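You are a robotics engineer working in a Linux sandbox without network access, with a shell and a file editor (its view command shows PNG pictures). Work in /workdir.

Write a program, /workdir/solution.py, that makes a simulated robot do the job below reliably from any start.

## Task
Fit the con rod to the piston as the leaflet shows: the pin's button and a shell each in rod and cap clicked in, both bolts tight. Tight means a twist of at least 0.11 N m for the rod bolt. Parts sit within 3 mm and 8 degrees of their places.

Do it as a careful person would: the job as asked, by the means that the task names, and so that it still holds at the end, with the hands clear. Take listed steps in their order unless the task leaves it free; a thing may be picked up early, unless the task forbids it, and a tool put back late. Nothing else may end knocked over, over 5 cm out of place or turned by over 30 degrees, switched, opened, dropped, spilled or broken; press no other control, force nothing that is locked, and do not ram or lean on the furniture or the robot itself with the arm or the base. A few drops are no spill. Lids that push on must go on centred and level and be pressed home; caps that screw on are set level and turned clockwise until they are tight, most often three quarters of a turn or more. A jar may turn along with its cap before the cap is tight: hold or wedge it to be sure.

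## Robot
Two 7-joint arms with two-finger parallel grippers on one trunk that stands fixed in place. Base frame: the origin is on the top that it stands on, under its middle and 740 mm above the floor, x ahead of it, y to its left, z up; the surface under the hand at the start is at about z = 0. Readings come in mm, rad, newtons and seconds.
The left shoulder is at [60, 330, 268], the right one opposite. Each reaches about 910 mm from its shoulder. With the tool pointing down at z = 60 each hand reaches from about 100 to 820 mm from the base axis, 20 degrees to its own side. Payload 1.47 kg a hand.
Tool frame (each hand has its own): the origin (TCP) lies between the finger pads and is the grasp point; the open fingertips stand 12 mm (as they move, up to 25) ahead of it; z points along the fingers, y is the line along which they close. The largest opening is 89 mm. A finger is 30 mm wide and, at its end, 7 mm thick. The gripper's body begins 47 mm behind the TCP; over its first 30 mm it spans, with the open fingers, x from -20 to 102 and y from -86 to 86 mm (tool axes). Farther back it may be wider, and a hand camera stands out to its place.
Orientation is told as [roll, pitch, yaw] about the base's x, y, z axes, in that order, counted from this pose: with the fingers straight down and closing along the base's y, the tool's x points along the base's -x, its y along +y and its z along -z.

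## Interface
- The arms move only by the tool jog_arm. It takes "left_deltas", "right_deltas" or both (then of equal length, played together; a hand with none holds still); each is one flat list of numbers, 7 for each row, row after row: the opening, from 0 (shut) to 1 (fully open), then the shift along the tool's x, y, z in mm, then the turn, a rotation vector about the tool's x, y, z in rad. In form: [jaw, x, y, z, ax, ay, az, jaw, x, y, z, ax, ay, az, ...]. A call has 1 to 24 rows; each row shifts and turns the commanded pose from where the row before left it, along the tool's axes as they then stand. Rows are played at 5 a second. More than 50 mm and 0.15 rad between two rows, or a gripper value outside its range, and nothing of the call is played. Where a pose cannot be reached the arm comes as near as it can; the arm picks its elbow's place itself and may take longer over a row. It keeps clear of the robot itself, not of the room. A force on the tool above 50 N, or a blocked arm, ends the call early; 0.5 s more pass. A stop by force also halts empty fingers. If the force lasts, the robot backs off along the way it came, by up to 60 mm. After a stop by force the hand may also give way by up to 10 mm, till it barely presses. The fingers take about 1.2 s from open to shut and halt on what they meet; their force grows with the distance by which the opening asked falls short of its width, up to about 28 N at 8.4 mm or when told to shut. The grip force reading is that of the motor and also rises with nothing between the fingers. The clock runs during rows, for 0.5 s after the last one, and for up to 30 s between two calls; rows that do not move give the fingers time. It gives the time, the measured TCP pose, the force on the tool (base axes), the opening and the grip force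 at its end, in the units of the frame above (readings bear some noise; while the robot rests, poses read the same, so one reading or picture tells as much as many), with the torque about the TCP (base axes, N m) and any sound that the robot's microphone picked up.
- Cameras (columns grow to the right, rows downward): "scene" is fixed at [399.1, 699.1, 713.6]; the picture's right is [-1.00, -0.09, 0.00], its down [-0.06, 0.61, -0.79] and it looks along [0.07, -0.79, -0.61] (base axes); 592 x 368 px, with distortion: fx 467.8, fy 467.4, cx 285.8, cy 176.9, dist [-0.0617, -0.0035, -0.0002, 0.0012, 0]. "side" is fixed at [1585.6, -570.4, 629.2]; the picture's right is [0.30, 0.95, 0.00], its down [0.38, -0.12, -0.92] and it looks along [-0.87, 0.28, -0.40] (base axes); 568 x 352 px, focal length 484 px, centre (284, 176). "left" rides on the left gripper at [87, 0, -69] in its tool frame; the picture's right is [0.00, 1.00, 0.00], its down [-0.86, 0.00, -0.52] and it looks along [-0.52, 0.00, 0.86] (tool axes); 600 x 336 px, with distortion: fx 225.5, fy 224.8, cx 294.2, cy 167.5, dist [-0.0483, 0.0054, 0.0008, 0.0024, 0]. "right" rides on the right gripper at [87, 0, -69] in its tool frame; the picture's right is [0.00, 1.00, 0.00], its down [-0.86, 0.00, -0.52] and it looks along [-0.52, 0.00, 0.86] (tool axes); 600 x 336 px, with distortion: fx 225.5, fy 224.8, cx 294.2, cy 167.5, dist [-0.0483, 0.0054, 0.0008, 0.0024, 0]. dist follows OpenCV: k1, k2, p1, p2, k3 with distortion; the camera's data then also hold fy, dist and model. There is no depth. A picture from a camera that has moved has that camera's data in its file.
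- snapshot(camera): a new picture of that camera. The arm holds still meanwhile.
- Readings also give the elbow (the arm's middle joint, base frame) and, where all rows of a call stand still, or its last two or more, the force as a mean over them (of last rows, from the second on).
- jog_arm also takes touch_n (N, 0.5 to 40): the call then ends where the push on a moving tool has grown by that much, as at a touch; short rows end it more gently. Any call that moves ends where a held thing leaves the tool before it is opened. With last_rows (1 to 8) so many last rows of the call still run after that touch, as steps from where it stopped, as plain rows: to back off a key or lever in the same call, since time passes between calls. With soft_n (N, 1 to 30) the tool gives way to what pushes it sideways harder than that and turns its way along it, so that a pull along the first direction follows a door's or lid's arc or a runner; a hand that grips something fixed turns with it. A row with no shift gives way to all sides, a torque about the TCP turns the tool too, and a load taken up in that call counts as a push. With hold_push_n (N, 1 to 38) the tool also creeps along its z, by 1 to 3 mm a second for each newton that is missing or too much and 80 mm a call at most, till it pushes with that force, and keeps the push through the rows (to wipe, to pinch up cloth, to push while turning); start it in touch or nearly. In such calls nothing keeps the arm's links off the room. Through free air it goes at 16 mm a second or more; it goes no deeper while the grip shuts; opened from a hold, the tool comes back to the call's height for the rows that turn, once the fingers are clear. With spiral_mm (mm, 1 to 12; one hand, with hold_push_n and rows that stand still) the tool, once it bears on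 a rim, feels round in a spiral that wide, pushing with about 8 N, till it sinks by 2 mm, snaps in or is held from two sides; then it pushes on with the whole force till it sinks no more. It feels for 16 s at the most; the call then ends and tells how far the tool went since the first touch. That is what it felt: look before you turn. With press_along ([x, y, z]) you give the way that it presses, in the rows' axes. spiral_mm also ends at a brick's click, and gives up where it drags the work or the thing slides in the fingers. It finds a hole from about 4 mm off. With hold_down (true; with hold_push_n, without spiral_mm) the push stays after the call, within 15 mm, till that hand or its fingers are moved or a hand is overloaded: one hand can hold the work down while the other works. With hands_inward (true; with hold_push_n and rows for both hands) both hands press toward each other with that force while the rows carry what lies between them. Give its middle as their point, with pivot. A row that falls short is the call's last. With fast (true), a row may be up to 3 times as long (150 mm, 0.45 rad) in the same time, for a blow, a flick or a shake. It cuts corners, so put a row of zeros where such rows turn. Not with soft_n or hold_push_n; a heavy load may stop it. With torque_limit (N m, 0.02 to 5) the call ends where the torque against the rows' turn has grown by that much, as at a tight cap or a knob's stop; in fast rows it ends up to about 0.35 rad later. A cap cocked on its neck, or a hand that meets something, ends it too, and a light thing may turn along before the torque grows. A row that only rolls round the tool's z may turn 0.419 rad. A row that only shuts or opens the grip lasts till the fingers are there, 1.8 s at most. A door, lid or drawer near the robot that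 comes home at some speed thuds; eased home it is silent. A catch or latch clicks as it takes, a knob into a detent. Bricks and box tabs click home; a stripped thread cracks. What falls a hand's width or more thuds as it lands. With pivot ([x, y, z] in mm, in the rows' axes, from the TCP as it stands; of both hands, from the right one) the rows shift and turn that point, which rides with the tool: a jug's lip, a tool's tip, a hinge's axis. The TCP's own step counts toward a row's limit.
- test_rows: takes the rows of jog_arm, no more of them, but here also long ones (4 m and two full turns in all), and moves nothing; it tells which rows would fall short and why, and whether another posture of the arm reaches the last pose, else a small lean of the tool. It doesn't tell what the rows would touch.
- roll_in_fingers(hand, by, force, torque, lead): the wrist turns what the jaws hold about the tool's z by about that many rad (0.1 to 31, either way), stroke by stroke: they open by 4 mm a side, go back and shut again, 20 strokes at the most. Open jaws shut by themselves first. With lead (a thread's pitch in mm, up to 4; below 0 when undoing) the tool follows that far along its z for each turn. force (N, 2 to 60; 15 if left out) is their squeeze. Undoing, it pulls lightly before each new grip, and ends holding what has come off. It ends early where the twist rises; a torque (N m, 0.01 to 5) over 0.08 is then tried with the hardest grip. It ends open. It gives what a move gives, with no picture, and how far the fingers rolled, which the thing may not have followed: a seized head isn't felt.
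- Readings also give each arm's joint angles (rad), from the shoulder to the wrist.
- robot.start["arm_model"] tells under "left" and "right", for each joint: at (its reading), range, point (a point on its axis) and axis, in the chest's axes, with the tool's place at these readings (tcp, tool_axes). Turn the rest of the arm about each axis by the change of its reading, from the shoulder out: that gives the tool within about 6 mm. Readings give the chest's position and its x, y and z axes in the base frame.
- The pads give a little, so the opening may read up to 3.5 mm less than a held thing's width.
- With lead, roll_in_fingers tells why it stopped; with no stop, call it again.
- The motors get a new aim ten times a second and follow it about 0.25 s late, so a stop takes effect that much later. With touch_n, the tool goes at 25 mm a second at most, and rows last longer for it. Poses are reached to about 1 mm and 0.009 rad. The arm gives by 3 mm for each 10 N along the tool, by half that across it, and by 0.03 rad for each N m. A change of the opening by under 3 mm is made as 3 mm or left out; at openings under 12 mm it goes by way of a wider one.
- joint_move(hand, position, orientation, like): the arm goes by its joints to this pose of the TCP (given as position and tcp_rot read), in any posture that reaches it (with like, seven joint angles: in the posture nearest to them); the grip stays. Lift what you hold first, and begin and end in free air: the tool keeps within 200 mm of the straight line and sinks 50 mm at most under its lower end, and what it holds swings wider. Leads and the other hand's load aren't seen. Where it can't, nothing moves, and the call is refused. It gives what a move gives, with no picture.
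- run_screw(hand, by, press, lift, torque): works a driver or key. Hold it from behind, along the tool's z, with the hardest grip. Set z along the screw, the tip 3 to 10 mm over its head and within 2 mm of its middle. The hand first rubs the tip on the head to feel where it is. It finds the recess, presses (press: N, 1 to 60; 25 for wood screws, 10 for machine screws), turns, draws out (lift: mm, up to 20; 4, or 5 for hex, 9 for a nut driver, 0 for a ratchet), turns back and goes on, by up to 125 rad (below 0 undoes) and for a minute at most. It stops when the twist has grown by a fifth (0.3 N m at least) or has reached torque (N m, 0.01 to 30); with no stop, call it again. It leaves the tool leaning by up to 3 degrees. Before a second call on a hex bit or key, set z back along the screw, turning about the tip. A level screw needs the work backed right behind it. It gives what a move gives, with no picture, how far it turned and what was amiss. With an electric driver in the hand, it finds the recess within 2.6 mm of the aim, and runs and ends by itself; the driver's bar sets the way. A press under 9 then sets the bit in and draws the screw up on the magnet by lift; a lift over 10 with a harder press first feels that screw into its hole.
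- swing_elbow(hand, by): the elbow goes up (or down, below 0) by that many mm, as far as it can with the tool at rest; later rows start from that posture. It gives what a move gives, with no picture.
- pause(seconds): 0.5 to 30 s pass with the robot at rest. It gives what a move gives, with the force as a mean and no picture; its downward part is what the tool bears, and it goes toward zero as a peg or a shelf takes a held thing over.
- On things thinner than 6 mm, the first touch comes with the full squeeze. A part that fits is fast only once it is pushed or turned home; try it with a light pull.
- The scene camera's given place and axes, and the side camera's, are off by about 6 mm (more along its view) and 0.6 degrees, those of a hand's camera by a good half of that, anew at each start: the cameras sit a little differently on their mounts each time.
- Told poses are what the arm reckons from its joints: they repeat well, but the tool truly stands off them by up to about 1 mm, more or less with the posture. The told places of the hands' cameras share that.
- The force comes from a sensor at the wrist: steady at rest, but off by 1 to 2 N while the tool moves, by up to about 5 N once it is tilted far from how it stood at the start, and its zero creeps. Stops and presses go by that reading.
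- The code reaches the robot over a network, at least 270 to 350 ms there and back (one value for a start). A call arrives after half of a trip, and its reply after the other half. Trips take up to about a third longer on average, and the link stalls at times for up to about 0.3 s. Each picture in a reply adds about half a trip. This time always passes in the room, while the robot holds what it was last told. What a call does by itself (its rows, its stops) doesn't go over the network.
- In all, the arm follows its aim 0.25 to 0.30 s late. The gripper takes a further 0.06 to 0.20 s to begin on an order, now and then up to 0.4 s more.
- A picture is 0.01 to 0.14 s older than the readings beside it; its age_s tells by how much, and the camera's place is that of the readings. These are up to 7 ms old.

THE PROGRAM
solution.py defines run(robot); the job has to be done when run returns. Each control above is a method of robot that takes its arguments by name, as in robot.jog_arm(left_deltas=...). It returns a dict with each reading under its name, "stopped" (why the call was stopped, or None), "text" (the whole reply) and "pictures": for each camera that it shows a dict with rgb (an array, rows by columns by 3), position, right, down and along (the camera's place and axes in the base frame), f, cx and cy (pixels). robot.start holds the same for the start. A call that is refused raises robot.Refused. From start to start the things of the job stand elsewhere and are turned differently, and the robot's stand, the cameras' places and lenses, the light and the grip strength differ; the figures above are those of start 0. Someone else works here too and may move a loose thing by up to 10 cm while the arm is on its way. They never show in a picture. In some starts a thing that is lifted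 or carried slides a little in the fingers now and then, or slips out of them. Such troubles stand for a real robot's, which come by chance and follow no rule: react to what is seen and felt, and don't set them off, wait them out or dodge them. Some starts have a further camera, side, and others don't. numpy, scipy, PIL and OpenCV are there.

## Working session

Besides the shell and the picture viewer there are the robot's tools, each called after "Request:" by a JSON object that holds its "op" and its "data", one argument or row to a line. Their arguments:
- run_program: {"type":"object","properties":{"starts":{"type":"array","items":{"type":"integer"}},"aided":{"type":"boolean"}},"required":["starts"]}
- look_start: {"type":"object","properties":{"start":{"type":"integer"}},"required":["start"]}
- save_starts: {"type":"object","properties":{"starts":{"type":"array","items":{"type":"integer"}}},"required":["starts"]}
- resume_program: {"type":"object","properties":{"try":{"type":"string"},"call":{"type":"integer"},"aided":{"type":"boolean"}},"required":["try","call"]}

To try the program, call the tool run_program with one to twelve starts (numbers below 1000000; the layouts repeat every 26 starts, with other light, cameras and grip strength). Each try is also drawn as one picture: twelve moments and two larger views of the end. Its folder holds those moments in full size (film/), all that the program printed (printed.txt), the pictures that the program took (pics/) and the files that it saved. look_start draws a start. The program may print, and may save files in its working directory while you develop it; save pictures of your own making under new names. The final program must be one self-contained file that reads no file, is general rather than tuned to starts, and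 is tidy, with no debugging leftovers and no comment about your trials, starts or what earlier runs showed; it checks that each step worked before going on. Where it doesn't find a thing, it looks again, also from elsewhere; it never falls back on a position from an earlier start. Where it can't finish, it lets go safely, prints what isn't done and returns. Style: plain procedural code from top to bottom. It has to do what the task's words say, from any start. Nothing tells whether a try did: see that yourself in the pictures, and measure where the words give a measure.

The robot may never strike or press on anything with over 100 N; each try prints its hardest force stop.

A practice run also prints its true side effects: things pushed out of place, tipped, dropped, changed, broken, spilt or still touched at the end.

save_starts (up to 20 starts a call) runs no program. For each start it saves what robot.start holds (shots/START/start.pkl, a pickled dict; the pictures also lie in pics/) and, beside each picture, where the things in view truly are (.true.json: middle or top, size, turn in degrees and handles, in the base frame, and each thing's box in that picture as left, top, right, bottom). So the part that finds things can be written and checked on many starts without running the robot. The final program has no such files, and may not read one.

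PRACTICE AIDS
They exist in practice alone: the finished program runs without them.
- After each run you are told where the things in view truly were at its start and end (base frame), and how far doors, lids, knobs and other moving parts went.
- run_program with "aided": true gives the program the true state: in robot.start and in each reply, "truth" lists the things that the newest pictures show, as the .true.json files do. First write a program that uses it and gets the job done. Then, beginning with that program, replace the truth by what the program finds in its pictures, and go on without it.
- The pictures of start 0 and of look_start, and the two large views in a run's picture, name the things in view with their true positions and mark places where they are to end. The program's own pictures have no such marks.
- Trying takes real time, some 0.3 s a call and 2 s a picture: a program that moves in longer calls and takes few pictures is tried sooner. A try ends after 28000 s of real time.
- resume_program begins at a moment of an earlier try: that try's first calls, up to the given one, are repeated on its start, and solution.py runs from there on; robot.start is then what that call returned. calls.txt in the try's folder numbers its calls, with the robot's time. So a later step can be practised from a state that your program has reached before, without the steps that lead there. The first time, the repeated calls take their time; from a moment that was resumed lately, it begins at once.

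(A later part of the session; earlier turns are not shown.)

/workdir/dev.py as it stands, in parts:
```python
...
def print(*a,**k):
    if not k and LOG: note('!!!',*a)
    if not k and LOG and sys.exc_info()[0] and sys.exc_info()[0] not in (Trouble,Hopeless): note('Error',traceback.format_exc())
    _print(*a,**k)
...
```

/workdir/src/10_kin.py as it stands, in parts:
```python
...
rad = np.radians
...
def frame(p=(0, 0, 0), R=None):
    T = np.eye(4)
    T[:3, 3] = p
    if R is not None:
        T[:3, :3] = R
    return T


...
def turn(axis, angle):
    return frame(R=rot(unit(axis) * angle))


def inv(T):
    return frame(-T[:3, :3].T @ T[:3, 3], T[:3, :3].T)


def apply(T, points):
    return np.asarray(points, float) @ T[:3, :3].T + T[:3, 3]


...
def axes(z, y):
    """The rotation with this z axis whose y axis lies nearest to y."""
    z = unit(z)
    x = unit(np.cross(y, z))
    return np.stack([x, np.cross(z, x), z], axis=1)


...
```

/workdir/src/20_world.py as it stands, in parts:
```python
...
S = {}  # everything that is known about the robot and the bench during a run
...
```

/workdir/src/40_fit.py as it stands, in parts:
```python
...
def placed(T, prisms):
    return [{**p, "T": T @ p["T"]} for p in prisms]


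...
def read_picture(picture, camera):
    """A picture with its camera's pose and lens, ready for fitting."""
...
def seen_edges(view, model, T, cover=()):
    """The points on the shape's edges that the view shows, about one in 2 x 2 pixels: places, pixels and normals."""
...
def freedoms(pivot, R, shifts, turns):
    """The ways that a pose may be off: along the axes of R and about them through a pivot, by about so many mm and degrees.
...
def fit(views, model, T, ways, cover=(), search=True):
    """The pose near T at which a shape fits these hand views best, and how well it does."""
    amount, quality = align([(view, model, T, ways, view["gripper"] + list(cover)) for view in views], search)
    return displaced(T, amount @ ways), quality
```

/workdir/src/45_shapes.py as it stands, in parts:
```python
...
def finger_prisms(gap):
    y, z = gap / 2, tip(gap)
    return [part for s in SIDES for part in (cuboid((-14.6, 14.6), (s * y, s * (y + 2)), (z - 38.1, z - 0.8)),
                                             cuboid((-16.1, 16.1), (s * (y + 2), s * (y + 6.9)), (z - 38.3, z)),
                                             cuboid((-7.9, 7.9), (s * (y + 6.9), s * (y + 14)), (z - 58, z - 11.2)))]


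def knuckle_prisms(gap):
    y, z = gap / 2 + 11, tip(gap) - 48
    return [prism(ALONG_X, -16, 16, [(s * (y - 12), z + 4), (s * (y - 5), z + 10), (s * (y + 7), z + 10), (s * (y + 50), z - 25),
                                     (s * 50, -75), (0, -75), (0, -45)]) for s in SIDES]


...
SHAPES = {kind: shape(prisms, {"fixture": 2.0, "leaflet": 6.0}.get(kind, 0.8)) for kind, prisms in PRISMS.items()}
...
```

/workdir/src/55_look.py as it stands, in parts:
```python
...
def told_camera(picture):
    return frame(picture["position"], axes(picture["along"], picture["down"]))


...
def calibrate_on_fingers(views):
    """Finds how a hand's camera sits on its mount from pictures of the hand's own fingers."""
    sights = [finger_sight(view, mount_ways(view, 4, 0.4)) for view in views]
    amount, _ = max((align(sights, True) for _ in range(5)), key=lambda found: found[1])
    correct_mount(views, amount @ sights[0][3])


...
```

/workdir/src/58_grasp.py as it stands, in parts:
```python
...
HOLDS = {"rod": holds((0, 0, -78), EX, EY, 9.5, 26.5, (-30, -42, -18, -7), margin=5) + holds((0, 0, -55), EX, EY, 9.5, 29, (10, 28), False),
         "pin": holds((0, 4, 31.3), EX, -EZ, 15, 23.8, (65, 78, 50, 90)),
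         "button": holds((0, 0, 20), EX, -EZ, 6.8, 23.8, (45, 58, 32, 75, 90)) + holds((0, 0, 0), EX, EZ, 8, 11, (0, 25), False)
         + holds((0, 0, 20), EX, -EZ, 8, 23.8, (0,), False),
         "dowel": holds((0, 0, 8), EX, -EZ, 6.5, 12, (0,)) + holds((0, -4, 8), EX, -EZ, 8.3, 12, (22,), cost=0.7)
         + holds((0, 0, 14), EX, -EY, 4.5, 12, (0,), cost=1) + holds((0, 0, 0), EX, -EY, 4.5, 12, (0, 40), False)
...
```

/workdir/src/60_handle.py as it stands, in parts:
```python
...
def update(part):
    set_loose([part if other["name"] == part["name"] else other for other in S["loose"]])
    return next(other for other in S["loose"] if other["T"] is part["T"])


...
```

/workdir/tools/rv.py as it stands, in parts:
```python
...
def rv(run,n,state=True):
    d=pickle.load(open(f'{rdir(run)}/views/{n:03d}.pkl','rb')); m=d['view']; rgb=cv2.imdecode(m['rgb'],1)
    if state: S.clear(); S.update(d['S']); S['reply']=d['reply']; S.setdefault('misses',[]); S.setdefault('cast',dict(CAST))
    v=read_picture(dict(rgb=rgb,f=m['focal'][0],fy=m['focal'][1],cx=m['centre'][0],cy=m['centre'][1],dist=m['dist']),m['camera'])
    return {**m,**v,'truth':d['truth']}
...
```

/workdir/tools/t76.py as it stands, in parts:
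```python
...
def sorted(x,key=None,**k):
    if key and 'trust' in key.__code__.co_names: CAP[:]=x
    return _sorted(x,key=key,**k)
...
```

View /workdir/v/a.png

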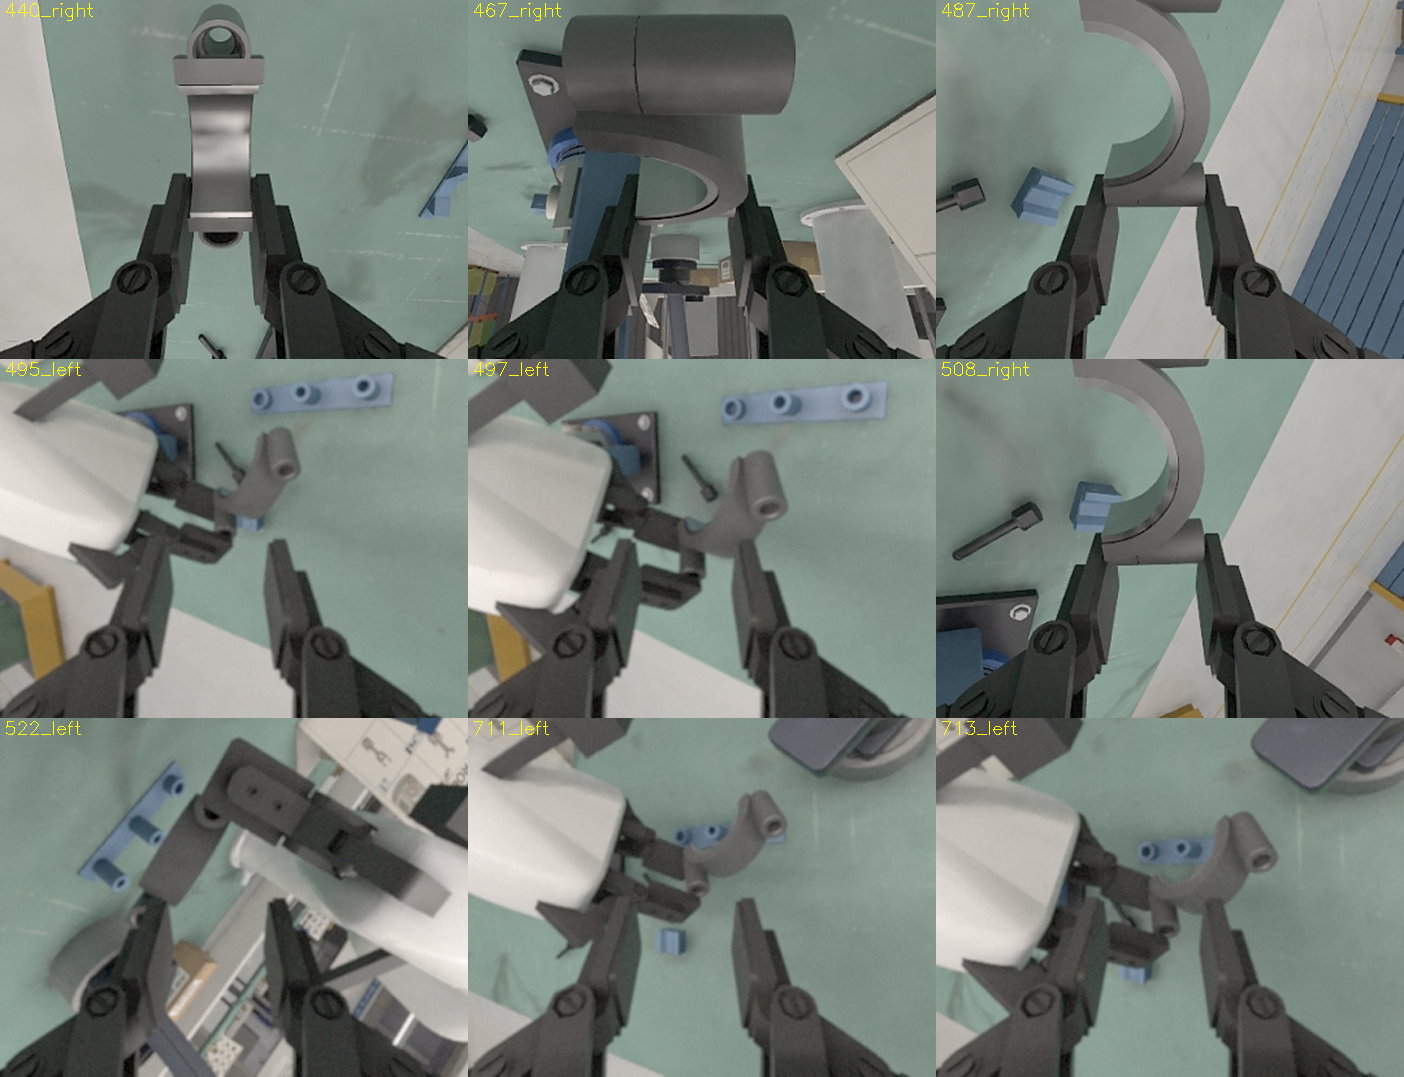

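```bash
cd /workdir && cat src/55_look.py | sed -n 1,150p; cat runs/088_start416/pics/487_right.json; cat base.py | head -30; cat t108.py
```

```text
# ----------------------------------------------------------------------------------------------
# Taking pictures and finding the fixture
# ----------------------------------------------------------------------------------------------
BENCH_LOW, BENCH_HIGH = np.array([-660.0, -248.0]), np.array([600.0, 500.0])  # in the fixture's frame


def told_camera(picture):
    return frame(picture["position"], axes(picture["along"], picture["down"]))


def gripper_prisms(hand):
    gap = reading(hand, "finger_gap")
    return placed(pose(hand), finger_prisms(gap) + knuckle_prisms(gap))


def hand_view(hand, picture):
    view = read_picture(picture, pose(hand) @ S["mount"][hand])
    gap = reading(hand, "finger_gap")
    gripper = gripper_prisms(hand) + (gripper_prisms(OTHER[hand]) if gap_between(*map(pose, HANDS))[0] < 200 else [])
    view.update(hand=hand, tool=pose(hand), gap=gap, gripper=gripper, arms=np.concatenate([whole_arm(OTHER[hand]), whole_arm(hand)[np.flatnonzero(LINK < 5)]]))
    return view


def look(hand):
    return hand_view(hand, S["robot"].snapshot(camera=hand)["pictures"][hand])


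def mount_ways(view, shifts, turns):
    return freedoms(view["camera"][:3, 3], view["tool"][:3, :3], (shifts,) * 3, (turns,) * 3)


def finger_sight(view, ways):
    return view, shape(finger_prisms(view["gap"]), 0.8), view["tool"], ways, placed(view["tool"], knuckle_prisms(view["gap"]))


def correct_mount(views, move):
    """Corrects a hand's camera by the move that its first view took for the things that it shows."""
    view = views[0]
    S["mount"][view["hand"]] = mount = inv(displaced(view["tool"], move)) @ view["camera"]
    for view in views:
        view["camera"] = view["tool"] @ mount


def calibrate_on_fingers(views):
    """Finds how a hand's camera sits on its mount from pictures of the hand's own fingers."""
    sights = [finger_sight(view, mount_ways(view, 4, 0.4)) for view in views]
    amount, _ = max((align(sights, True) for _ in range(5)), key=lambda found: found[1])
    correct_mount(views, amount @ sights[0][3])


def calibrate_on_fixture(views, F):
    """Fits the fixture's pose and both cameras' mounts together, and tells how well they fit."""
    for search in (True, False, False):
        if search:
            F = fit(views, SHAPES["fixture"], F, freedoms(F[:3, 3], np.eye(3), (6, 6, 0), (0, 0, 1.5)), placed(F, PRISMS["piston"]))[0]
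        own = np.zeros((15, 6))
        own[12:] = freedoms(F[:3, 3], np.eye(3), (3, 3, 0), (0, 0, 0.5))
        sights, firsts = [], {}
        for view in views:
            ways = np.zeros((15, 6))
            ways[6 * HANDS.index(view["hand"]):][:6] = mount_ways(view, 1.5, 0.4)
            firsts.setdefault(view["hand"], ways)
            sights += [finger_sight(view, ways), (view, SHAPES["fixture"], F, ways + own, view["gripper"] + placed(F, PRISMS["piston"]))]
        amount, quality = align(sights, False)
        F = displaced(F, amount @ own)
        for hand, ways in firsts.items():
            correct_mount([view for view in views if view["hand"] == hand], amount @ ways)
    return F, quality


def colours(view):
    """Where a picture is blue, and how green and how bright it is (as logarithms)."""
    r, g, b = np.moveaxis((cv2.GaussianBlur(view["rgb"], (0, 0), 0.7) + 4) / S["cast"].get(view.get("hand"), 1), 2, 0)
    return (b > 1.1 * g + 2) & (g > 1.08 * r + 3), np.log(g / r), np.log(r + g + b)


def best_place(evidence, marks, angles):
    """The pose on the bench at which the marks (x, y, z, layer) gather the most evidence, and how much.

    Evidence is a list of views, each with its layers: pictures of what speaks for a mark and against it."""
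    step, pad, size = 6.0, 75, (150, 290)
    grid = np.stack(np.meshgrid(np.arange(-pad, size[0] + pad), np.arange(-pad, size[1] + pad) - size[1] // 2, indexing="ij"), axis=2) * step
    votes = {(z, layer): sum(sample(layers[layer], project(view, np.dstack([grid, np.full(grid.shape[:2], z)]))) for view, layers in evidence)
             for z, layer in {mark[2:] for mark in marks}}
    found = []
    for angle in angles:
        cells = pad + np.round(apply(turn(EZ, angle), np.array(marks)[:, :3]) / step).astype(int)
        score = sum(votes[mark[2:]][i:i + size[0], j:j + size[1]] for mark, (i, j, _) in zip(marks, cells))
        i, j = np.unravel_index(score.argmax(), score.shape)
        found.append((shift(*grid[pad + i, pad + j]) @ turn(EZ, angle), score[i, j] / len(marks)))
    return max(found, key=lambda entry: entry[1])


def rough_fixture(views):
    """The fixture's pose from where the pictures show the blue of its posts and holders."""
    marks = [(s * x, 0, z, 0) for s in SIDES for x, z in ((64, 60), (64, 100), (64, 140), (64, 175), (45, 175))]
    marks += [(0, s * 48, 15, 0) for s in SIDES] + [(x, 45, 5, 0) for x in (190, 250, 310, -420, -355, -290)]
    away = [cv2.distanceTransform((~colours(view)[0]).astype(np.uint8), cv2.DIST_L2, 3) for view in views]
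    return best_place([(view, [np.exp(-(np.minimum(d, 30) / 6) ** 2) - 0.35]) for view, d in zip(views, away)], marks, rad(np.arange(0, 360, 2)))


def view_options(target, distance, slants=(0, 25, 45), azimuths=np.arange(0, 360, 45)):
    """Tool poses from which a hand's camera looks at a point."""
    found = []
    for slant in rad(slants):
        for azimuth in rad(azimuths):
            ahead = np.sin(slant) * heading(azimuth) - np.cos(slant) * EZ
            down = np.cos(slant) * heading(azimuth) + np.sin(slant) * EZ
            for side in SIDES if slant else (1,):
                T = frame(target - distance * ahead, axes(ahead, side * down)) @ inv(S["told mount"]["right"])
                room, height = tool_room([T], gripper_balls(FULL_GAP))
                if min(room[0] - 15, height[0] - S["unknown height"] - 15) > 0:
                    found.append({"poses": [T], "cost": 2.5 * abs(slant - rad(slants[0])) + max(1 - room[0] / 60, 0)})
    return found


def view_from(option):
    hand = take_up(option)
    if hand in S["held"]:
        return examine(hand)
    if reading(hand, "finger_gap") < FULL_GAP - 4:
        set_gap(hand, FULL_GAP)
    return look(hand)


def tour(targets, height):
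    """Views of these points from above, as far as they can be reached."""
    hands = list(S["held"]) or HANDS
    options = [cheapest(view_options(target, height) + view_options(target, height + 120, (40, 55)), hands) for target in targets]
    views = []
    for option in sorted(filter(None, options), key=lambda o: o["hand"]):
        try:
            views.append(view_from(cheapest([option], [option["hand"]]) or option))
        except Trouble as trouble:
            print("a view is left out:", trouble)
    return views


def set_fixture(F):
    S["F"] = F
    S["obstacles"].update(bench_obstacles(F))


def avoid_leaflet(margin=4):
    """Makes an obstacle of the leaflet on its stand, with a margin round it."""
    if "leaflet" in S["fitted"]:
        T, half = S["fitted"]["leaflet"][1], 210 + margin
        S["obstacles"]["leaflet"] = [block(T @ shift(y=-96) @ turn(EX, rad(60)), (-half, -3, -60), (half, 310, margin)),
{"position": [189.5, -48.4, 195.1], "right": [0.0762, 0.7242, 0.6855], "down": [0.8918, -0.357, 0.278], "along": [0.446, 0.5901, -0.6729], "f": 225.5, "cx": 294.2, "cy": 167.5, "fy": 224.8, "dist": [-0.0483, 0.0054, 0.0008, 0.0024, 0], "model": "radial", "age_s": 0.085}import numpy as np, cv2, pickle, json
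from scipy.spatial.transform import Rotation as Rot
R0=np.diag([-1.,1.,-1.])
def unit(v):
    v=np.asarray(v,float); return v/np.linalg.norm(v)
def rpy2R(r): return Rot.from_euler('xyz',r).as_matrix()@R0
def R2rpy(R): return Rot.from_matrix(R@R0.T).as_euler('xyz')
def Rz(a): return Rot.from_rotvec([0,0,a]).as_matrix()
CAM_P=np.array([87.,0,-69]); 
CAM_R=np.array([[0,1,0],[-0.8555,0,-0.5179],[-0.5179,0,0.8555]]).T
def tool_for_cam(pos,target,down_hint):
    z=unit(np.array(target,float)-pos); d=np.array(down_hint,float); d=unit(d-z*(d@z)); r=np.cross(d,z)
    Rc=np.stack([r,d,z],1); R=Rc@CAM_R.T
    R=Rot.from_matrix(R).as_matrix()
    return np.array(pos)-R@CAM_P,R
def pose(r,h): return np.array(r[h+'_position'],float), rpy2R(r[h+'_tcp_rot'])
def jm(robot,h,p,R,**k):
    try:
        r=robot.joint_move(hand=h,position=[float(x) for x in p],orientation=[float(x) for x in R2rpy(R)],**k)
        print('jm',h,np.round(p),r['stopped'],r[h+'_position'],r[h+'_joint angles'])
        return r
    except robot.Refused as e:
        print('refused',h,np.round(p),e); return None
exec(open('/workdir/tools/rv.py').read())
np.set_printoptions(precision=1,suppress=True,linewidth=170)
run='084_start403'
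views=[rv(run,n) for n in (72,78,110,240,62)]
set_loose([p for p in S['loose'] if p['kind']!='dowel'])
tour=lambda *a:views
def take_up(o):
    print(o['hand'],o['cost'],[(apply(inv(S['F']),T[:3,3]),T[:3,2]@S['F'][:3,:3]) for T in o['poses']]); raise SystemExit
set_gap=lambda *a:0
t=time.time()
try: print(clear_plate('dowel'))
finally: print(time.time()-t)
```

```bash
cd /workdir && cat src/40_fit.py; grep -n "examine\|lie_in_fingers" src/*.py
```

```text
# ----------------------------------------------------------------------------------------------
# Shapes, and fitting their edges to pictures. A shape is a set of prisms with points on their edges.
# ----------------------------------------------------------------------------------------------
ALONG_X = frame(R=np.array([[0.0, 0, 1], [1, 0, 0], [0, 1, 0]]))  # for prisms drawn in (y, z)
ALONG_Y = frame(R=np.array([[1.0, 0, 0], [0, 0, -1], [0, 1, 0]]))  # for prisms drawn in (x, z)


def arc(radius, first, last, centre=(0, 0), step=15):
    angles = rad(np.linspace(first, last, int(np.ceil(abs(last - first) / step)) + 1))
    return np.add(centre, radius * np.c_[np.cos(angles), np.sin(angles)])


def circle(radius, centre=(0, 0), step=15):
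    return arc(radius, 0, 360, centre, step)[:-1]


def prism(T, low, high, outline, *holes):
    """The outline with its holes, drawn out from low to high along the z axis of T."""
    loops = []
    for loop, sense in [(outline, 1)] + [(hole, -1) for hole in holes]:
        loop = np.array(loop, float)
        area = np.sum(loop[:, 0] * np.roll(loop[:, 1], -1) - loop[:, 1] * np.roll(loop[:, 0], -1))
        loops.append(loop if area * sense > 0 else loop[::-1])
    return {"T": T, "low": min(low, high), "high": max(low, high), "loops": loops,
            "a": np.concatenate(loops), "b": np.concatenate([np.roll(loop, -1, axis=0) for loop in loops])}


def cuboid(xs, ys, zs):
    return prism(np.eye(4), *zs, [(xs[0], ys[0]), (xs[1], ys[0]), (xs[1], ys[1]), (xs[0], ys[1])])


def tube(low, high, radius, bore=0, centre=(0, 0)):
    return prism(np.eye(4), low, high, circle(radius, centre), *([circle(bore, centre)] if bore else []))


def placed(T, prisms):
    return [{**p, "T": T @ p["T"]} for p in prisms]


def within(p, xy):
    """Which points lie inside the outline of a prism."""
    a, b = p["a"], p["b"]
    spans = (a[:, 1] > xy[:, 1:]) != (b[:, 1] > xy[:, 1:])
    slope = (b[:, 0] - a[:, 0]) / np.where(a[:, 1] == b[:, 1], 1, b[:, 1] - a[:, 1])
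    return np.sum(spans & (xy[:, :1] < a[:, 0] + (xy[:, 1:] - a[:, 1]) * slope), axis=1) % 2 == 1


def buried(prisms, points):
    inside = np.zeros(len(points), bool)
    for p in prisms:
        local = apply(inv(p["T"]), points)
        near = (local[:, 2] > p["low"]) & (local[:, 2] < p["high"])
        inside[near] |= within(p, local[near, :2])
    return inside


def hidden(prisms, points, eye):
    """Which points the prisms hide from an eye."""
    covered = np.zeros(len(points), bool)
    for p in prisms:
        back = inv(p["T"])
        local = apply(back, points)
        ray = apply(back, eye) - local
        ends = np.sort((np.array([p["low"], p["high"]]) - local[:, 2:]) / (ray[:, 2:] + 1e-9), axis=1).clip(0, 1)
        start, end = local[:, :2] + ends[:, :1] * ray[:, :2], local[:, :2] + ends[:, 1:] * ray[:, :2]
        near = (~covered & (ends[:, 0] < ends[:, 1]) & (np.maximum(start, end) > p["a"].min(axis=0)).all(axis=1)
                & (np.minimum(start, end) < p["a"].max(axis=0)).all(axis=1))
        if near.any():
            start, way, side = start[near], (end - start)[near], p["b"] - p["a"]
            dx, dy = p["a"][:, 0] - start[:, :1], p["a"][:, 1] - start[:, 1:]
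            cross = way[:, :1] * side[:, 1] - way[:, 1:] * side[:, 0] + 1e-12
            s, t = (dx * side[:, 1] - dy * side[:, 0]) / cross, (dx * way[:, 1:] - dy * way[:, :1]) / cross
            covered[near] = ((s > 0) & (s < 1) & (t >= 0) & (t < 1)).any(axis=1) | within(p, start)
    return covered


def shape(prisms, spacing=1.5):
    """Prisms with points on their edges: each with the edge's direction and the normals of its two faces."""
    rows = []
    for p in prisms:
        own, length = [], p["high"] - p["low"]
        count = max(1, int(length / spacing))
        levels = p["low"] + (np.arange(count) + 0.5) / count * length
        for loop in p["loops"]:
            sides = np.c_[np.roll(loop, -1, axis=0) - loop, np.zeros(len(loop))]
            ways = unit(sides)
            normals = np.cross(ways, EZ)
            for i, corner in enumerate(loop):
                count = max(1, int(norm(sides[i]) / spacing))
                for level, face in ((p["low"], -EZ), (p["high"], EZ)):
                    own += [[np.r_[corner, level] + sides[i] * (k + 0.5) / count, ways[i], normals[i], face] for k in range(count)]
                own += [[np.r_[corner, level], EZ, normals[i - 1], normals[i]] for level in levels]
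        own = np.array(own) @ p["T"][:3, :3].T
        own[:, 0] += p["T"][:3, 3]
        rows.append(own)
    rows = np.concatenate(rows)
    rows = rows[np.random.default_rng(0).permutation(len(rows))]
    sharp = np.sum(rows[:, 2] * rows[:, 3], axis=1) < 0.75
    aside = 0.2 * (rows[:, 2] - rows[:, 3])
    seam = sharp & (buried(prisms, rows[:, 0] + aside) | buried(prisms, rows[:, 0] - aside))
    return {"prisms": prisms, "edges": rows[~seam], "sharp": sharp[~seam]}


def read_picture(picture, camera):
    """A picture with its camera's pose and lens, ready for fitting."""
    rgb = picture["rgb"].astype(np.float32)
    soft = cv2.GaussianBlur(rgb, (0, 0), 1.0)
    gx, gy = cv2.Sobel(soft, -1, 1, 0, scale=1 / 8), cv2.Sobel(soft, -1, 0, 1, scale=1 / 8)
    xx, xy, yy = (gx * gx).sum(axis=2), (gx * gy).sum(axis=2), (gy * gy).sum(axis=2)
    return {"rgb": rgb, "light": (rgb / 255) ** 2.2, "camera": camera, "slants": np.dstack([xx, xy, yy]) / (xx + yy + 40)[..., None],
            "focal": np.array([picture["f"], picture.get("fy", picture["f"])]), "centre": np.array([picture["cx"], picture["cy"]]),
            "dist": np.array(picture.get("dist", np.zeros(5)))}


def distort(view, xy):
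    k1, k2, p1, p2, k3 = view["dist"]
    x, y = xy[..., 0], xy[..., 1]
    r = np.minimum(x * x + y * y, 3.5)
    gain = 1 + r * (k1 + r * (k2 + r * k3))
    return np.stack([x * gain + 2 * p1 * x * y + p2 * (r + 2 * x * x), y * gain + p1 * (r + 2 * y * y) + 2 * p2 * x * y], axis=-1)


def project(view, points):
    """Pixels of points; those behind the camera fall far outside the picture."""
    local = apply(inv(view["camera"]), points)
    xy = np.clip(local[..., :2] / np.maximum(local[..., 2:], 1e-3), -8, 8)
    return distort(view, xy) * view["focal"] + view["centre"]


def sight(view, pixels, height):
    """Where the rays through pixels meet the level plane at this height."""
    xy = wanted = (np.asarray(pixels, float) - view["centre"]) / view["focal"]
    for _ in range(6):
        xy = xy + wanted - distort(view, xy)
    rays = np.concatenate([xy, np.ones(xy.shape[:-1] + (1,))], axis=-1) @ view["camera"][:3, :3].T
    eye = view["camera"][:3, 3]
    return eye + rays * (height - eye[2]) / np.minimum(rays[..., 2:], -1e-3)


def framed(view, pixels, margin=2):
    return np.all((pixels > margin) & (pixels < np.array(view["rgb"].shape[1::-1]) - 1 - margin), axis=-1)


def sample(image, pixels):
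    """Image values at pixels (n x m x 2); zero outside the image."""
    pixels = pixels.astype(np.float32)
    return cv2.remap(image, pixels[..., 0], pixels[..., 1], cv2.INTER_LINEAR)


def silhouette(view, prisms):
    """The pixels that the prisms cover."""
    mask = np.zeros(view["rgb"].shape[:2], np.uint8)
    for p in prisms:
        ends = [np.c_[xy, np.full(len(xy), z)] for xy, z in ((p["a"], p["low"]), (p["b"], p["low"]), (p["b"], p["high"]), (p["a"], p["high"]))]
        points = apply(p["T"], np.stack(ends, axis=1))
        ahead = apply(inv(view["camera"]), points)[..., 2] > 5
        walls = np.round(project(view, points) * 16).astype(np.int32)
        for wall in walls[ahead.all(axis=1)]:
            cv2.fillConvexPoly(mask, wall, 1, shift=4)
        for end in (0, 3):
            if ahead[:, end].all():
                cv2.fillPoly(mask, np.split(walls[:, end].copy(), np.cumsum([len(loop) for loop in p["loops"]])[:-1]), 1, shift=4)
    return mask


def seen_edges(view, model, T, cover=()):
    """The points on the shape's edges that the view shows, about one in 2 x 2 pixels: places, pixels and normals."""
    eye = apply(inv(T), view["camera"][:3, 3])
    edges = model["edges"]
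    facing = np.sum((eye - edges[:, :1]) * edges[:, 2:], axis=2) > 0
    edges = edges[np.where(model["sharp"], facing.any(axis=1), facing[:, 0] != facing[:, 1])]
    pixels = project(view, apply(T, edges[:, 0]))
    inside = framed(view, pixels, 4)
    edges, pixels = edges[inside], pixels[inside]
    lifted = edges[:, 0] + 0.15 * unit(edges[:, 2] + edges[:, 3])
    free = ~hidden(model["prisms"] + placed(inv(T), cover), lifted, eye)
    edges, pixels = edges[free], pixels[free]
    first = np.unique((pixels // 2) @ [1, 1000], return_index=True)[1]
    edges, pixels = edges[first], pixels[first]
    points = apply(T, edges[:, 0])
    way = unit(project(view, points + 0.1 * edges[:, 1] @ T[:3, :3].T) - pixels)
    return points, pixels, way[:, ::-1] * [1, -1]


def edge_offsets(view, pixels, normals, reach):
    """How far along each normal the picture's nearest edge lies, and how clear it is (0 to 1)."""
    steps = np.arange(-reach - 1.5, reach + 1.51, 0.5)
    line = pixels[:, None] + steps[:, None] * normals[:, None]
    aside = normals[:, None, ::-1] * [1, -1]
    profile = sum(sample(view["light"], line + s * aside) for s in (-1, 0, 1)) / 3
    profile = profile * 116 / (profile.mean(axis=(1, 2), keepdims=True) + 0.004) ** 0.545
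    slope = norm(profile[:, 4:] + profile[:, 3:-1] - profile[:, 1:-3] - profile[:, :-4], axis=2) / 3
    before, middle, after, steps = slope[:, :-2], slope[:, 1:-1], slope[:, 2:], steps[3:-3]
    clear = np.where((middle >= before) & (middle > after), middle ** 2 / (middle ** 2 + 100), 0)
    best = np.arange(len(pixels)), np.argmax(np.sqrt(middle) * clear * np.exp(-(steps / reach) ** 2), axis=1)
    fine = 0.25 * (before[best] - after[best]) / np.minimum(before[best] - 2 * middle[best] + after[best], -1e-6)
    return steps[best[1]] + fine.clip(-0.3, 0.3), clear[best]


def freedoms(pivot, R, shifts, turns):
    """The ways that a pose may be off: along the axes of R and about them through a pivot, by about so many mm and degrees.

    Each is a row with the shift at the base's origin and the turn."""
    ways = np.zeros((6, 6))
    ways[:3, :3], ways[3:, 3:] = R.T * np.array(shifts)[:, None], R.T * rad(turns)[:, None]
    ways[3:, :3] = np.cross(pivot, ways[3:, 3:])
    return ways[np.r_[shifts, turns] > 0]


def displaced(T, move):
    pivot = T[:3, 3]
    half = rot(move[3:] / 2)
    return frame(pivot + half @ (move[:3] + np.cross(move[3:], pivot)), half @ half @ T[:3, :3])


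def align(sights, search):
    """Finds by how much of each way the shapes have to move to lie on the pictures' edges.

    A sight is a view, a shape, its pose, its ways, and prisms that stand in front of it.
    Gives the amounts, and the share of the shapes' edges that were found."""
    count = len(sights[0][3])
    amount = np.zeros(count)
    for spread, reach in ([(1.0, 0), (0.3, 0)] if search else []) + [(0, 2.5), (0, 2.0), (0, 1.5), (0, None)]:
        seen = []
        for view, model, T, ways, cover in sights:
            points, pixels, normals = seen_edges(view, model, displaced(T, amount @ ways), cover)
            if len(points):
                speed = ways[:, :3] + np.cross(ways[:, 3:], points[:, None])
                seen.append((view, pixels, normals, (project(view, points[:, None] + 0.01 * speed) - pixels[:, None]) * 100))
        if sum(len(s[1]) for s in seen) < 8:
            return amount, 0.0
        if spread:
            tries = RANDOM.normal(size=(int(1500 * spread), count)) * spread
            tries[0] = 0
            worth = []
            for view, pixels, normals, motion in seen:
                some = slice(None, None, len(pixels) // 200 + 1)
                x, y = normals[some].T
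                slants = sample(view["slants"], pixels[some] + np.tensordot(tries, motion[some], (1, 1)))
                worth.append(np.sum(slants * np.c_[x * x - 0.4 * y * y, 2.8 * x * y, y * y - 0.4 * x * x].astype(np.float32), axis=2))
            amount = amount + tries[np.argmax(np.hstack(worth).mean(axis=1) - 0.006 * np.sum((amount + tries) ** 2, axis=1))]
            continue
        offset, clear = np.hstack([edge_offsets(view, pixels, normals, reach or 1.5) for view, pixels, normals, _ in seen])
        if reach is None:
            return amount, float(np.mean(clear * np.exp(-(offset / 0.9) ** 2)))
        J = np.concatenate([np.sum(motion * normals[:, None], axis=2) for _, _, normals, motion in seen])
        trust = clear * np.concatenate([np.full(len(s[1]), min(1.0, 150 / len(s[1]))) for s in seen])
        step = np.zeros(count)
        for _ in range(4):
            weight = trust / (1 + ((offset - J @ step) / (0.3 * reach)) ** 2)
            step = np.linalg.solve(J.T @ (J * weight[:, None]) + np.eye(count), J.T @ (weight * offset) - amount)
        amount = amount + step


def fit(views, model, T, ways, cover=(), search=True):
    """The pose near T at which a shape fits these hand views best, and how well it does."""
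    amount, quality = align([(view, model, T, ways, view["gripper"] + list(cover)) for view in views], search)
    return displaced(T, amount @ ways), quality
src/55_look.py:122:        return examine(hand)
src/60_handle.py:56:def lie_in_fingers(views, held):
src/60_handle.py:74:def examine(hand):
src/60_handle.py:79:    T, slid = lie_in_fingers([view], held)
src/60_handle.py:82:        T, slid = lie_in_fingers([view, {**look(hand), "camera": view["camera"], "gripper": view["gripper"]}], held)
src/60_handle.py:146:    examine(hand)
src/60_handle.py:206:    examine(hand)
src/60_handle.py:286:    examine(giver)
src/60_handle.py:306:    examine(taker)
src/65_fit_in.py:90:            there = seat(examine(hand))
```

```bash
cd /workdir && cat tools/rv.py tools/sub.py; nproc; cat > t113.py <<'P'
exec(open('/workdir/tools/rv.py').read())
import json
np.set_printoptions(precision=2,suppress=True,linewidth=170)
rv('084_start403',72)
def load(n,gap,mount=None):
    j=json.load(open(f'runs/088_start416/pics/{n:03d}_right.json')); j={k:(np.array(v) if isinstance(v,list) else v) for k,v in j.items()}
    j['rgb']=cv2.imread(f'runs/088_start416/pics/{n:03d}_right.png')[...,::-1]
    tool=told_camera(j)@inv(S['told mount']['right'])
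    v=read_picture(j,tool@(S['told mount']['right'] if mount is None else mount))
    v.update(hand='right',tool=tool,gap=gap,gripper=placed(tool,finger_prisms(gap)+knuckle_prisms(gap))); return v
calibrate_on_fingers([load(9,45),load(12,14)]); M=S['mount']['right']
holds_=[h for h in HOLDS['lined cap'] if h['width']==34]
for n in (467,487,508,699):
    v=load(n,33,M); tool=v['tool']
    for i,h in enumerate(holds_):
        T=tool@h['part']; pad=apply(tool,h['pad']); R=axes(pad-v['camera'][:3,3],tool[:3,1]); t=time.time()
        res=[]
        for a in range(-128,129,8):
            X=frame(pad)@turn(tool[:3,1],rad(a))@frame(-pad)@T
            Y,q=fit([v],SHAPES['lined cap'],X,freedoms(pad,R,(4,0.3,4),(0.7,3,0.7))); res.append((round(q,2),a,len(seen_edges(v,SHAPES['lined cap'],Y,v['gripper'])[0])))
        print(n,i,[r for r in res if r[1]==0],sorted(res)[::-1][:5],round(time.time()-t,1))
P
python3 t113.py
```

```text
import pickle,json,sys,os,glob,time
exec(open('/workdir/tools/lib.py').read().replace('[1-5]*','[1-7]*').replace('src/',os.environ.get('SRC','src')+'/'))
def rdir(run): return f"/workdir/runs/{run}" if os.path.isdir(f"/workdir/runs/{run}") else sorted(glob.glob(f"/workdir/runs/{run}*"))[0]
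def rv(run,n,state=True):
    d=pickle.load(open(f'{rdir(run)}/views/{n:03d}.pkl','rb')); m=d['view']; rgb=cv2.imdecode(m['rgb'],1)
    if state: S.clear(); S.update(d['S']); S['reply']=d['reply']; S.setdefault('misses',[]); S.setdefault('cast',dict(CAST))
    v=read_picture(dict(rgb=rgb,f=m['focal'][0],fy=m['focal'][1],cx=m['centre'][0],cy=m['centre'][1],dist=m['dist']),m['camera'])
    return {**m,**v,'truth':d['truth']}
def old(run,name,gap):
    r=rdir(run); d=pickle.load(open(r+'/end.pkl','rb')); S.update(d['S']); S['reply']=d['reply']
    p=json.load(open(f'{r}/pics/{name}.json')); p['rgb']=cv2.imread(f'{r}/pics/{name}.png')[:,:,::-1]; h=name.split('_')[1]
    tool=told_camera(p)@inv(S['told mount'][h]); v=read_picture(p,tool@S['mount'][h])
    v.update(hand=h,tool=tool,gap=gap,gripper=placed(tool,finger_prisms(gap)+knuckle_prisms(gap)),arms=np.zeros((0,4))); return v
CAST={}
def sub(f,a,b,n=1):
    f='/workdir/'+(f if '/' in f or f=='dev.py' else 'src/'+f); s=open(f).read(); assert s.count(a)==n,(f,a[:80],s.count(a)); open(f,'w').write(s.replace(a,b))
2
467 0 [(0.26, 0, 270)] [(0.48, 40, 123), (0.45, 32, 120), (0.36, 48, 143), (0.36, 24, 200), (0.32, -16, 223)] 1.6
467 1 [(0.17, 0, 466)] [(0.44, 32, 442), (0.39, 24, 451), (0.27, -120, 159), (0.27, -128, 141), (0.23, 96, 233)] 1.6
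467 2 [(0.16, 0, 239)] [(0.22, 24, 166), (0.22, -8, 257), (0.22, -24, 356), (0.2, 16, 165), (0.2, -16, 327)] 1.7
467 3 [(0.12, 0, 455)] [(0.42, -112, 125), (0.42, -120, 125), (0.36, -104, 122), (0.35, -96, 119), (0.26, -128, 211)] 1.7
467 4 [(0.25, 0, 213)] [(0.48, 64, 119), (0.46, 72, 121), (0.39, 80, 120), (0.37, 48, 199), (0.35, 56, 200)] 1.6
467 5 [(0.59, 0, 447)] [(0.59, 8, 446), (0.59, 0, 447), (0.59, -8, 443), (0.22, 40, 384), (0.21, -16, 478)] 1.7
487 0 [(0.12, 0, 294)] [(0.26, 40, 121), (0.24, 48, 137), (0.2, -56, 238), (0.19, 80, 237), (0.19, 72, 217)] 1.6
487 1 [(0.7, 0, 565)] [(0.7, 0, 565), (0.54, -8, 562), (0.28, 8, 546), (0.26, -128, 129), (0.25, -16, 543)] 1.7
487 2 [(0.11, 0, 255)] [(0.33, 24, 156), (0.29, 16, 164), (0.25, 8, 153), (0.24, 32, 225), (0.22, 40, 254)] 1.7
487 3 [(0.14, 0, 458)] [(0.26, -104, 122), (0.22, 80, 209), (0.22, 72, 216), (0.22, -96, 121), (0.2, -112, 155)] 1.7
487 4 [(0.13, 0, 242)] [(0.26, 72, 118), (0.25, 80, 133), (0.23, 88, 115), (0.23, -104, 212), (0.21, -96, 216)] 1.6
487 5 [(0.11, 0, 435)] [(0.7, -24, 559), (0.7, -32, 558), (0.7, -40, 557), (0.27, -16, 544), (0.25, -48, 557)] 1.8
508 0 [(0.11, 0, 291)] [(0.28, 48, 121), (0.26, 40, 132), (0.19, 32, 176), (0.18, 56, 173), (0.16, -24, 238)] 1.7
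508 1 [(0.62, 0, 570)] [(0.67, 8, 569), (0.62, 0, 570), (0.29, -8, 535), (0.22, -40, 491), (0.22, -128, 143)] 1.7
508 2 [(0.16, 0, 254)] [(0.26, 24, 167), (0.22, 16, 154), (0.21, 32, 229), (0.2, 40, 256), (0.19, 8, 210)] 1.7
508 3 [(0.2, 0, 486)] [(0.31, -96, 139), (0.25, -104, 122), (0.23, -112, 130), (0.2, 72, 215), (0.2, 0, 486)] 1.7
508 4 [(0.13, 0, 247)] [(0.26, 80, 116), (0.26, 72, 121), (0.22, 88, 116), (0.21, 64, 153), (0.21, -104, 218)] 1.6
508 5 [(0.12, 0, 431)] [(0.69, -24, 565), (0.69, -32, 568), (0.69, -40, 566), (0.29, -48, 552), (0.24, -56, 566)] 1.7
699 0 [(0.05, 0, 293)] [(0.17, 40, 146), (0.14, 32, 204), (0.13, 96, 304), (0.13, 72, 233), (0.13, 24, 207)] 1.6
699 1 [(0.08, 0, 502)] [(0.21, -128, 135), (0.17, -112, 209), (0.16, 64, 350), (0.14, 56, 328), (0.14, 48, 209)] 1.6
699 2 [(0.12, 0, 250)] [(0.2, 32, 141), (0.2, 24, 142), (0.19, 16, 165), (0.18, 40, 220), (0.18, 8, 167)] 1.7
699 3 [(0.08, 0, 452)] [(0.16, -88, 190), (0.15, 72, 219), (0.15, -96, 151), (0.13, 40, 428), (0.12, 104, 340)] 1.7
699 4 [(0.05, 0, 248)] [(0.16, -96, 254), (0.15, 72, 120), (0.15, 64, 170), (0.14, -88, 322), (0.14, -112, 216)] 1.6
699 5 [(0.09, 0, 430)] [(0.14, 32, 364), (0.13, 24, 291), (0.12, 16, 297), (0.12, -16, 537), (0.12, -40, 587)] 1.8
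```

```bash
cd /workdir && python3 - <<'P'
import cv2,numpy as np
names=['508_right','537_right','566_right','595_right','621_right','650_right','679_right','699_right','730_right']
ims=[]
for n in names:
    im=cv2.imread(f'runs/088_start416/pics/{n}.png'); im=im[0:300,120:480]
    im=cv2.resize((255*(im/255)**0.6).astype(np.uint8),None,fx=1.0,fy=1.0,interpolation=cv2.INTER_CUBIC); cv2.putText(im,n,(4,16),0,0.6,(0,255,255),1); ims.append(im)
cv2.imwrite('v/a.png',np.vstack([np.hstack(ims[i:i+3]) for i in range(0,9,3)]))
P
ls -d runs/*/views | wc -l; ls -d runs/*/views | tail -60 | tr '\n' ' '
```

```text
199
runs/055_start294/views runs/055_start297/views runs/055_start299/views runs/055_start301/views runs/055_start305/views runs/055_start307/views runs/055_start308/views runs/055_start309/views runs/055_start310/views runs/055_start311/views runs/056_start307/views runs/057_start299/views runs/058_start299/views runs/060_start312/views runs/060_start317/views runs/060_start318/views runs/060_start319/views runs/063_start317/views runs/064_start317/views runs/065_start317/views runs/066_start317/views runs/067_start317/views runs/068_start317/views runs/069_start317/views runs/070_start317/views runs/071_start324/views runs/071_start325/views runs/071_start326/views runs/071_start327/views runs/071_start328/views runs/071_start329/views runs/071_start330/views runs/071_start331/views runs/071_start332/views runs/071_start333/views runs/071_start334/views runs/071_start335/views runs/074_start360/views runs/075_start360/views runs/076_start360/views runs/077_start375/views runs/077_start377/views runs/077_start379/views runs/077_start380/views runs/077_start381/views runs/077_start382/views runs/077_start383/views runs/077_start384/views runs/077_start385/views runs/077_start386/views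 runs/077_start387/views runs/077_start389/views runs/078_start375/views runs/080_start395/views runs/080_start396/views runs/080_start397/views runs/084_start403/views runs/085_start403/views runs/086_start403/views runs/087_start403/views 
```

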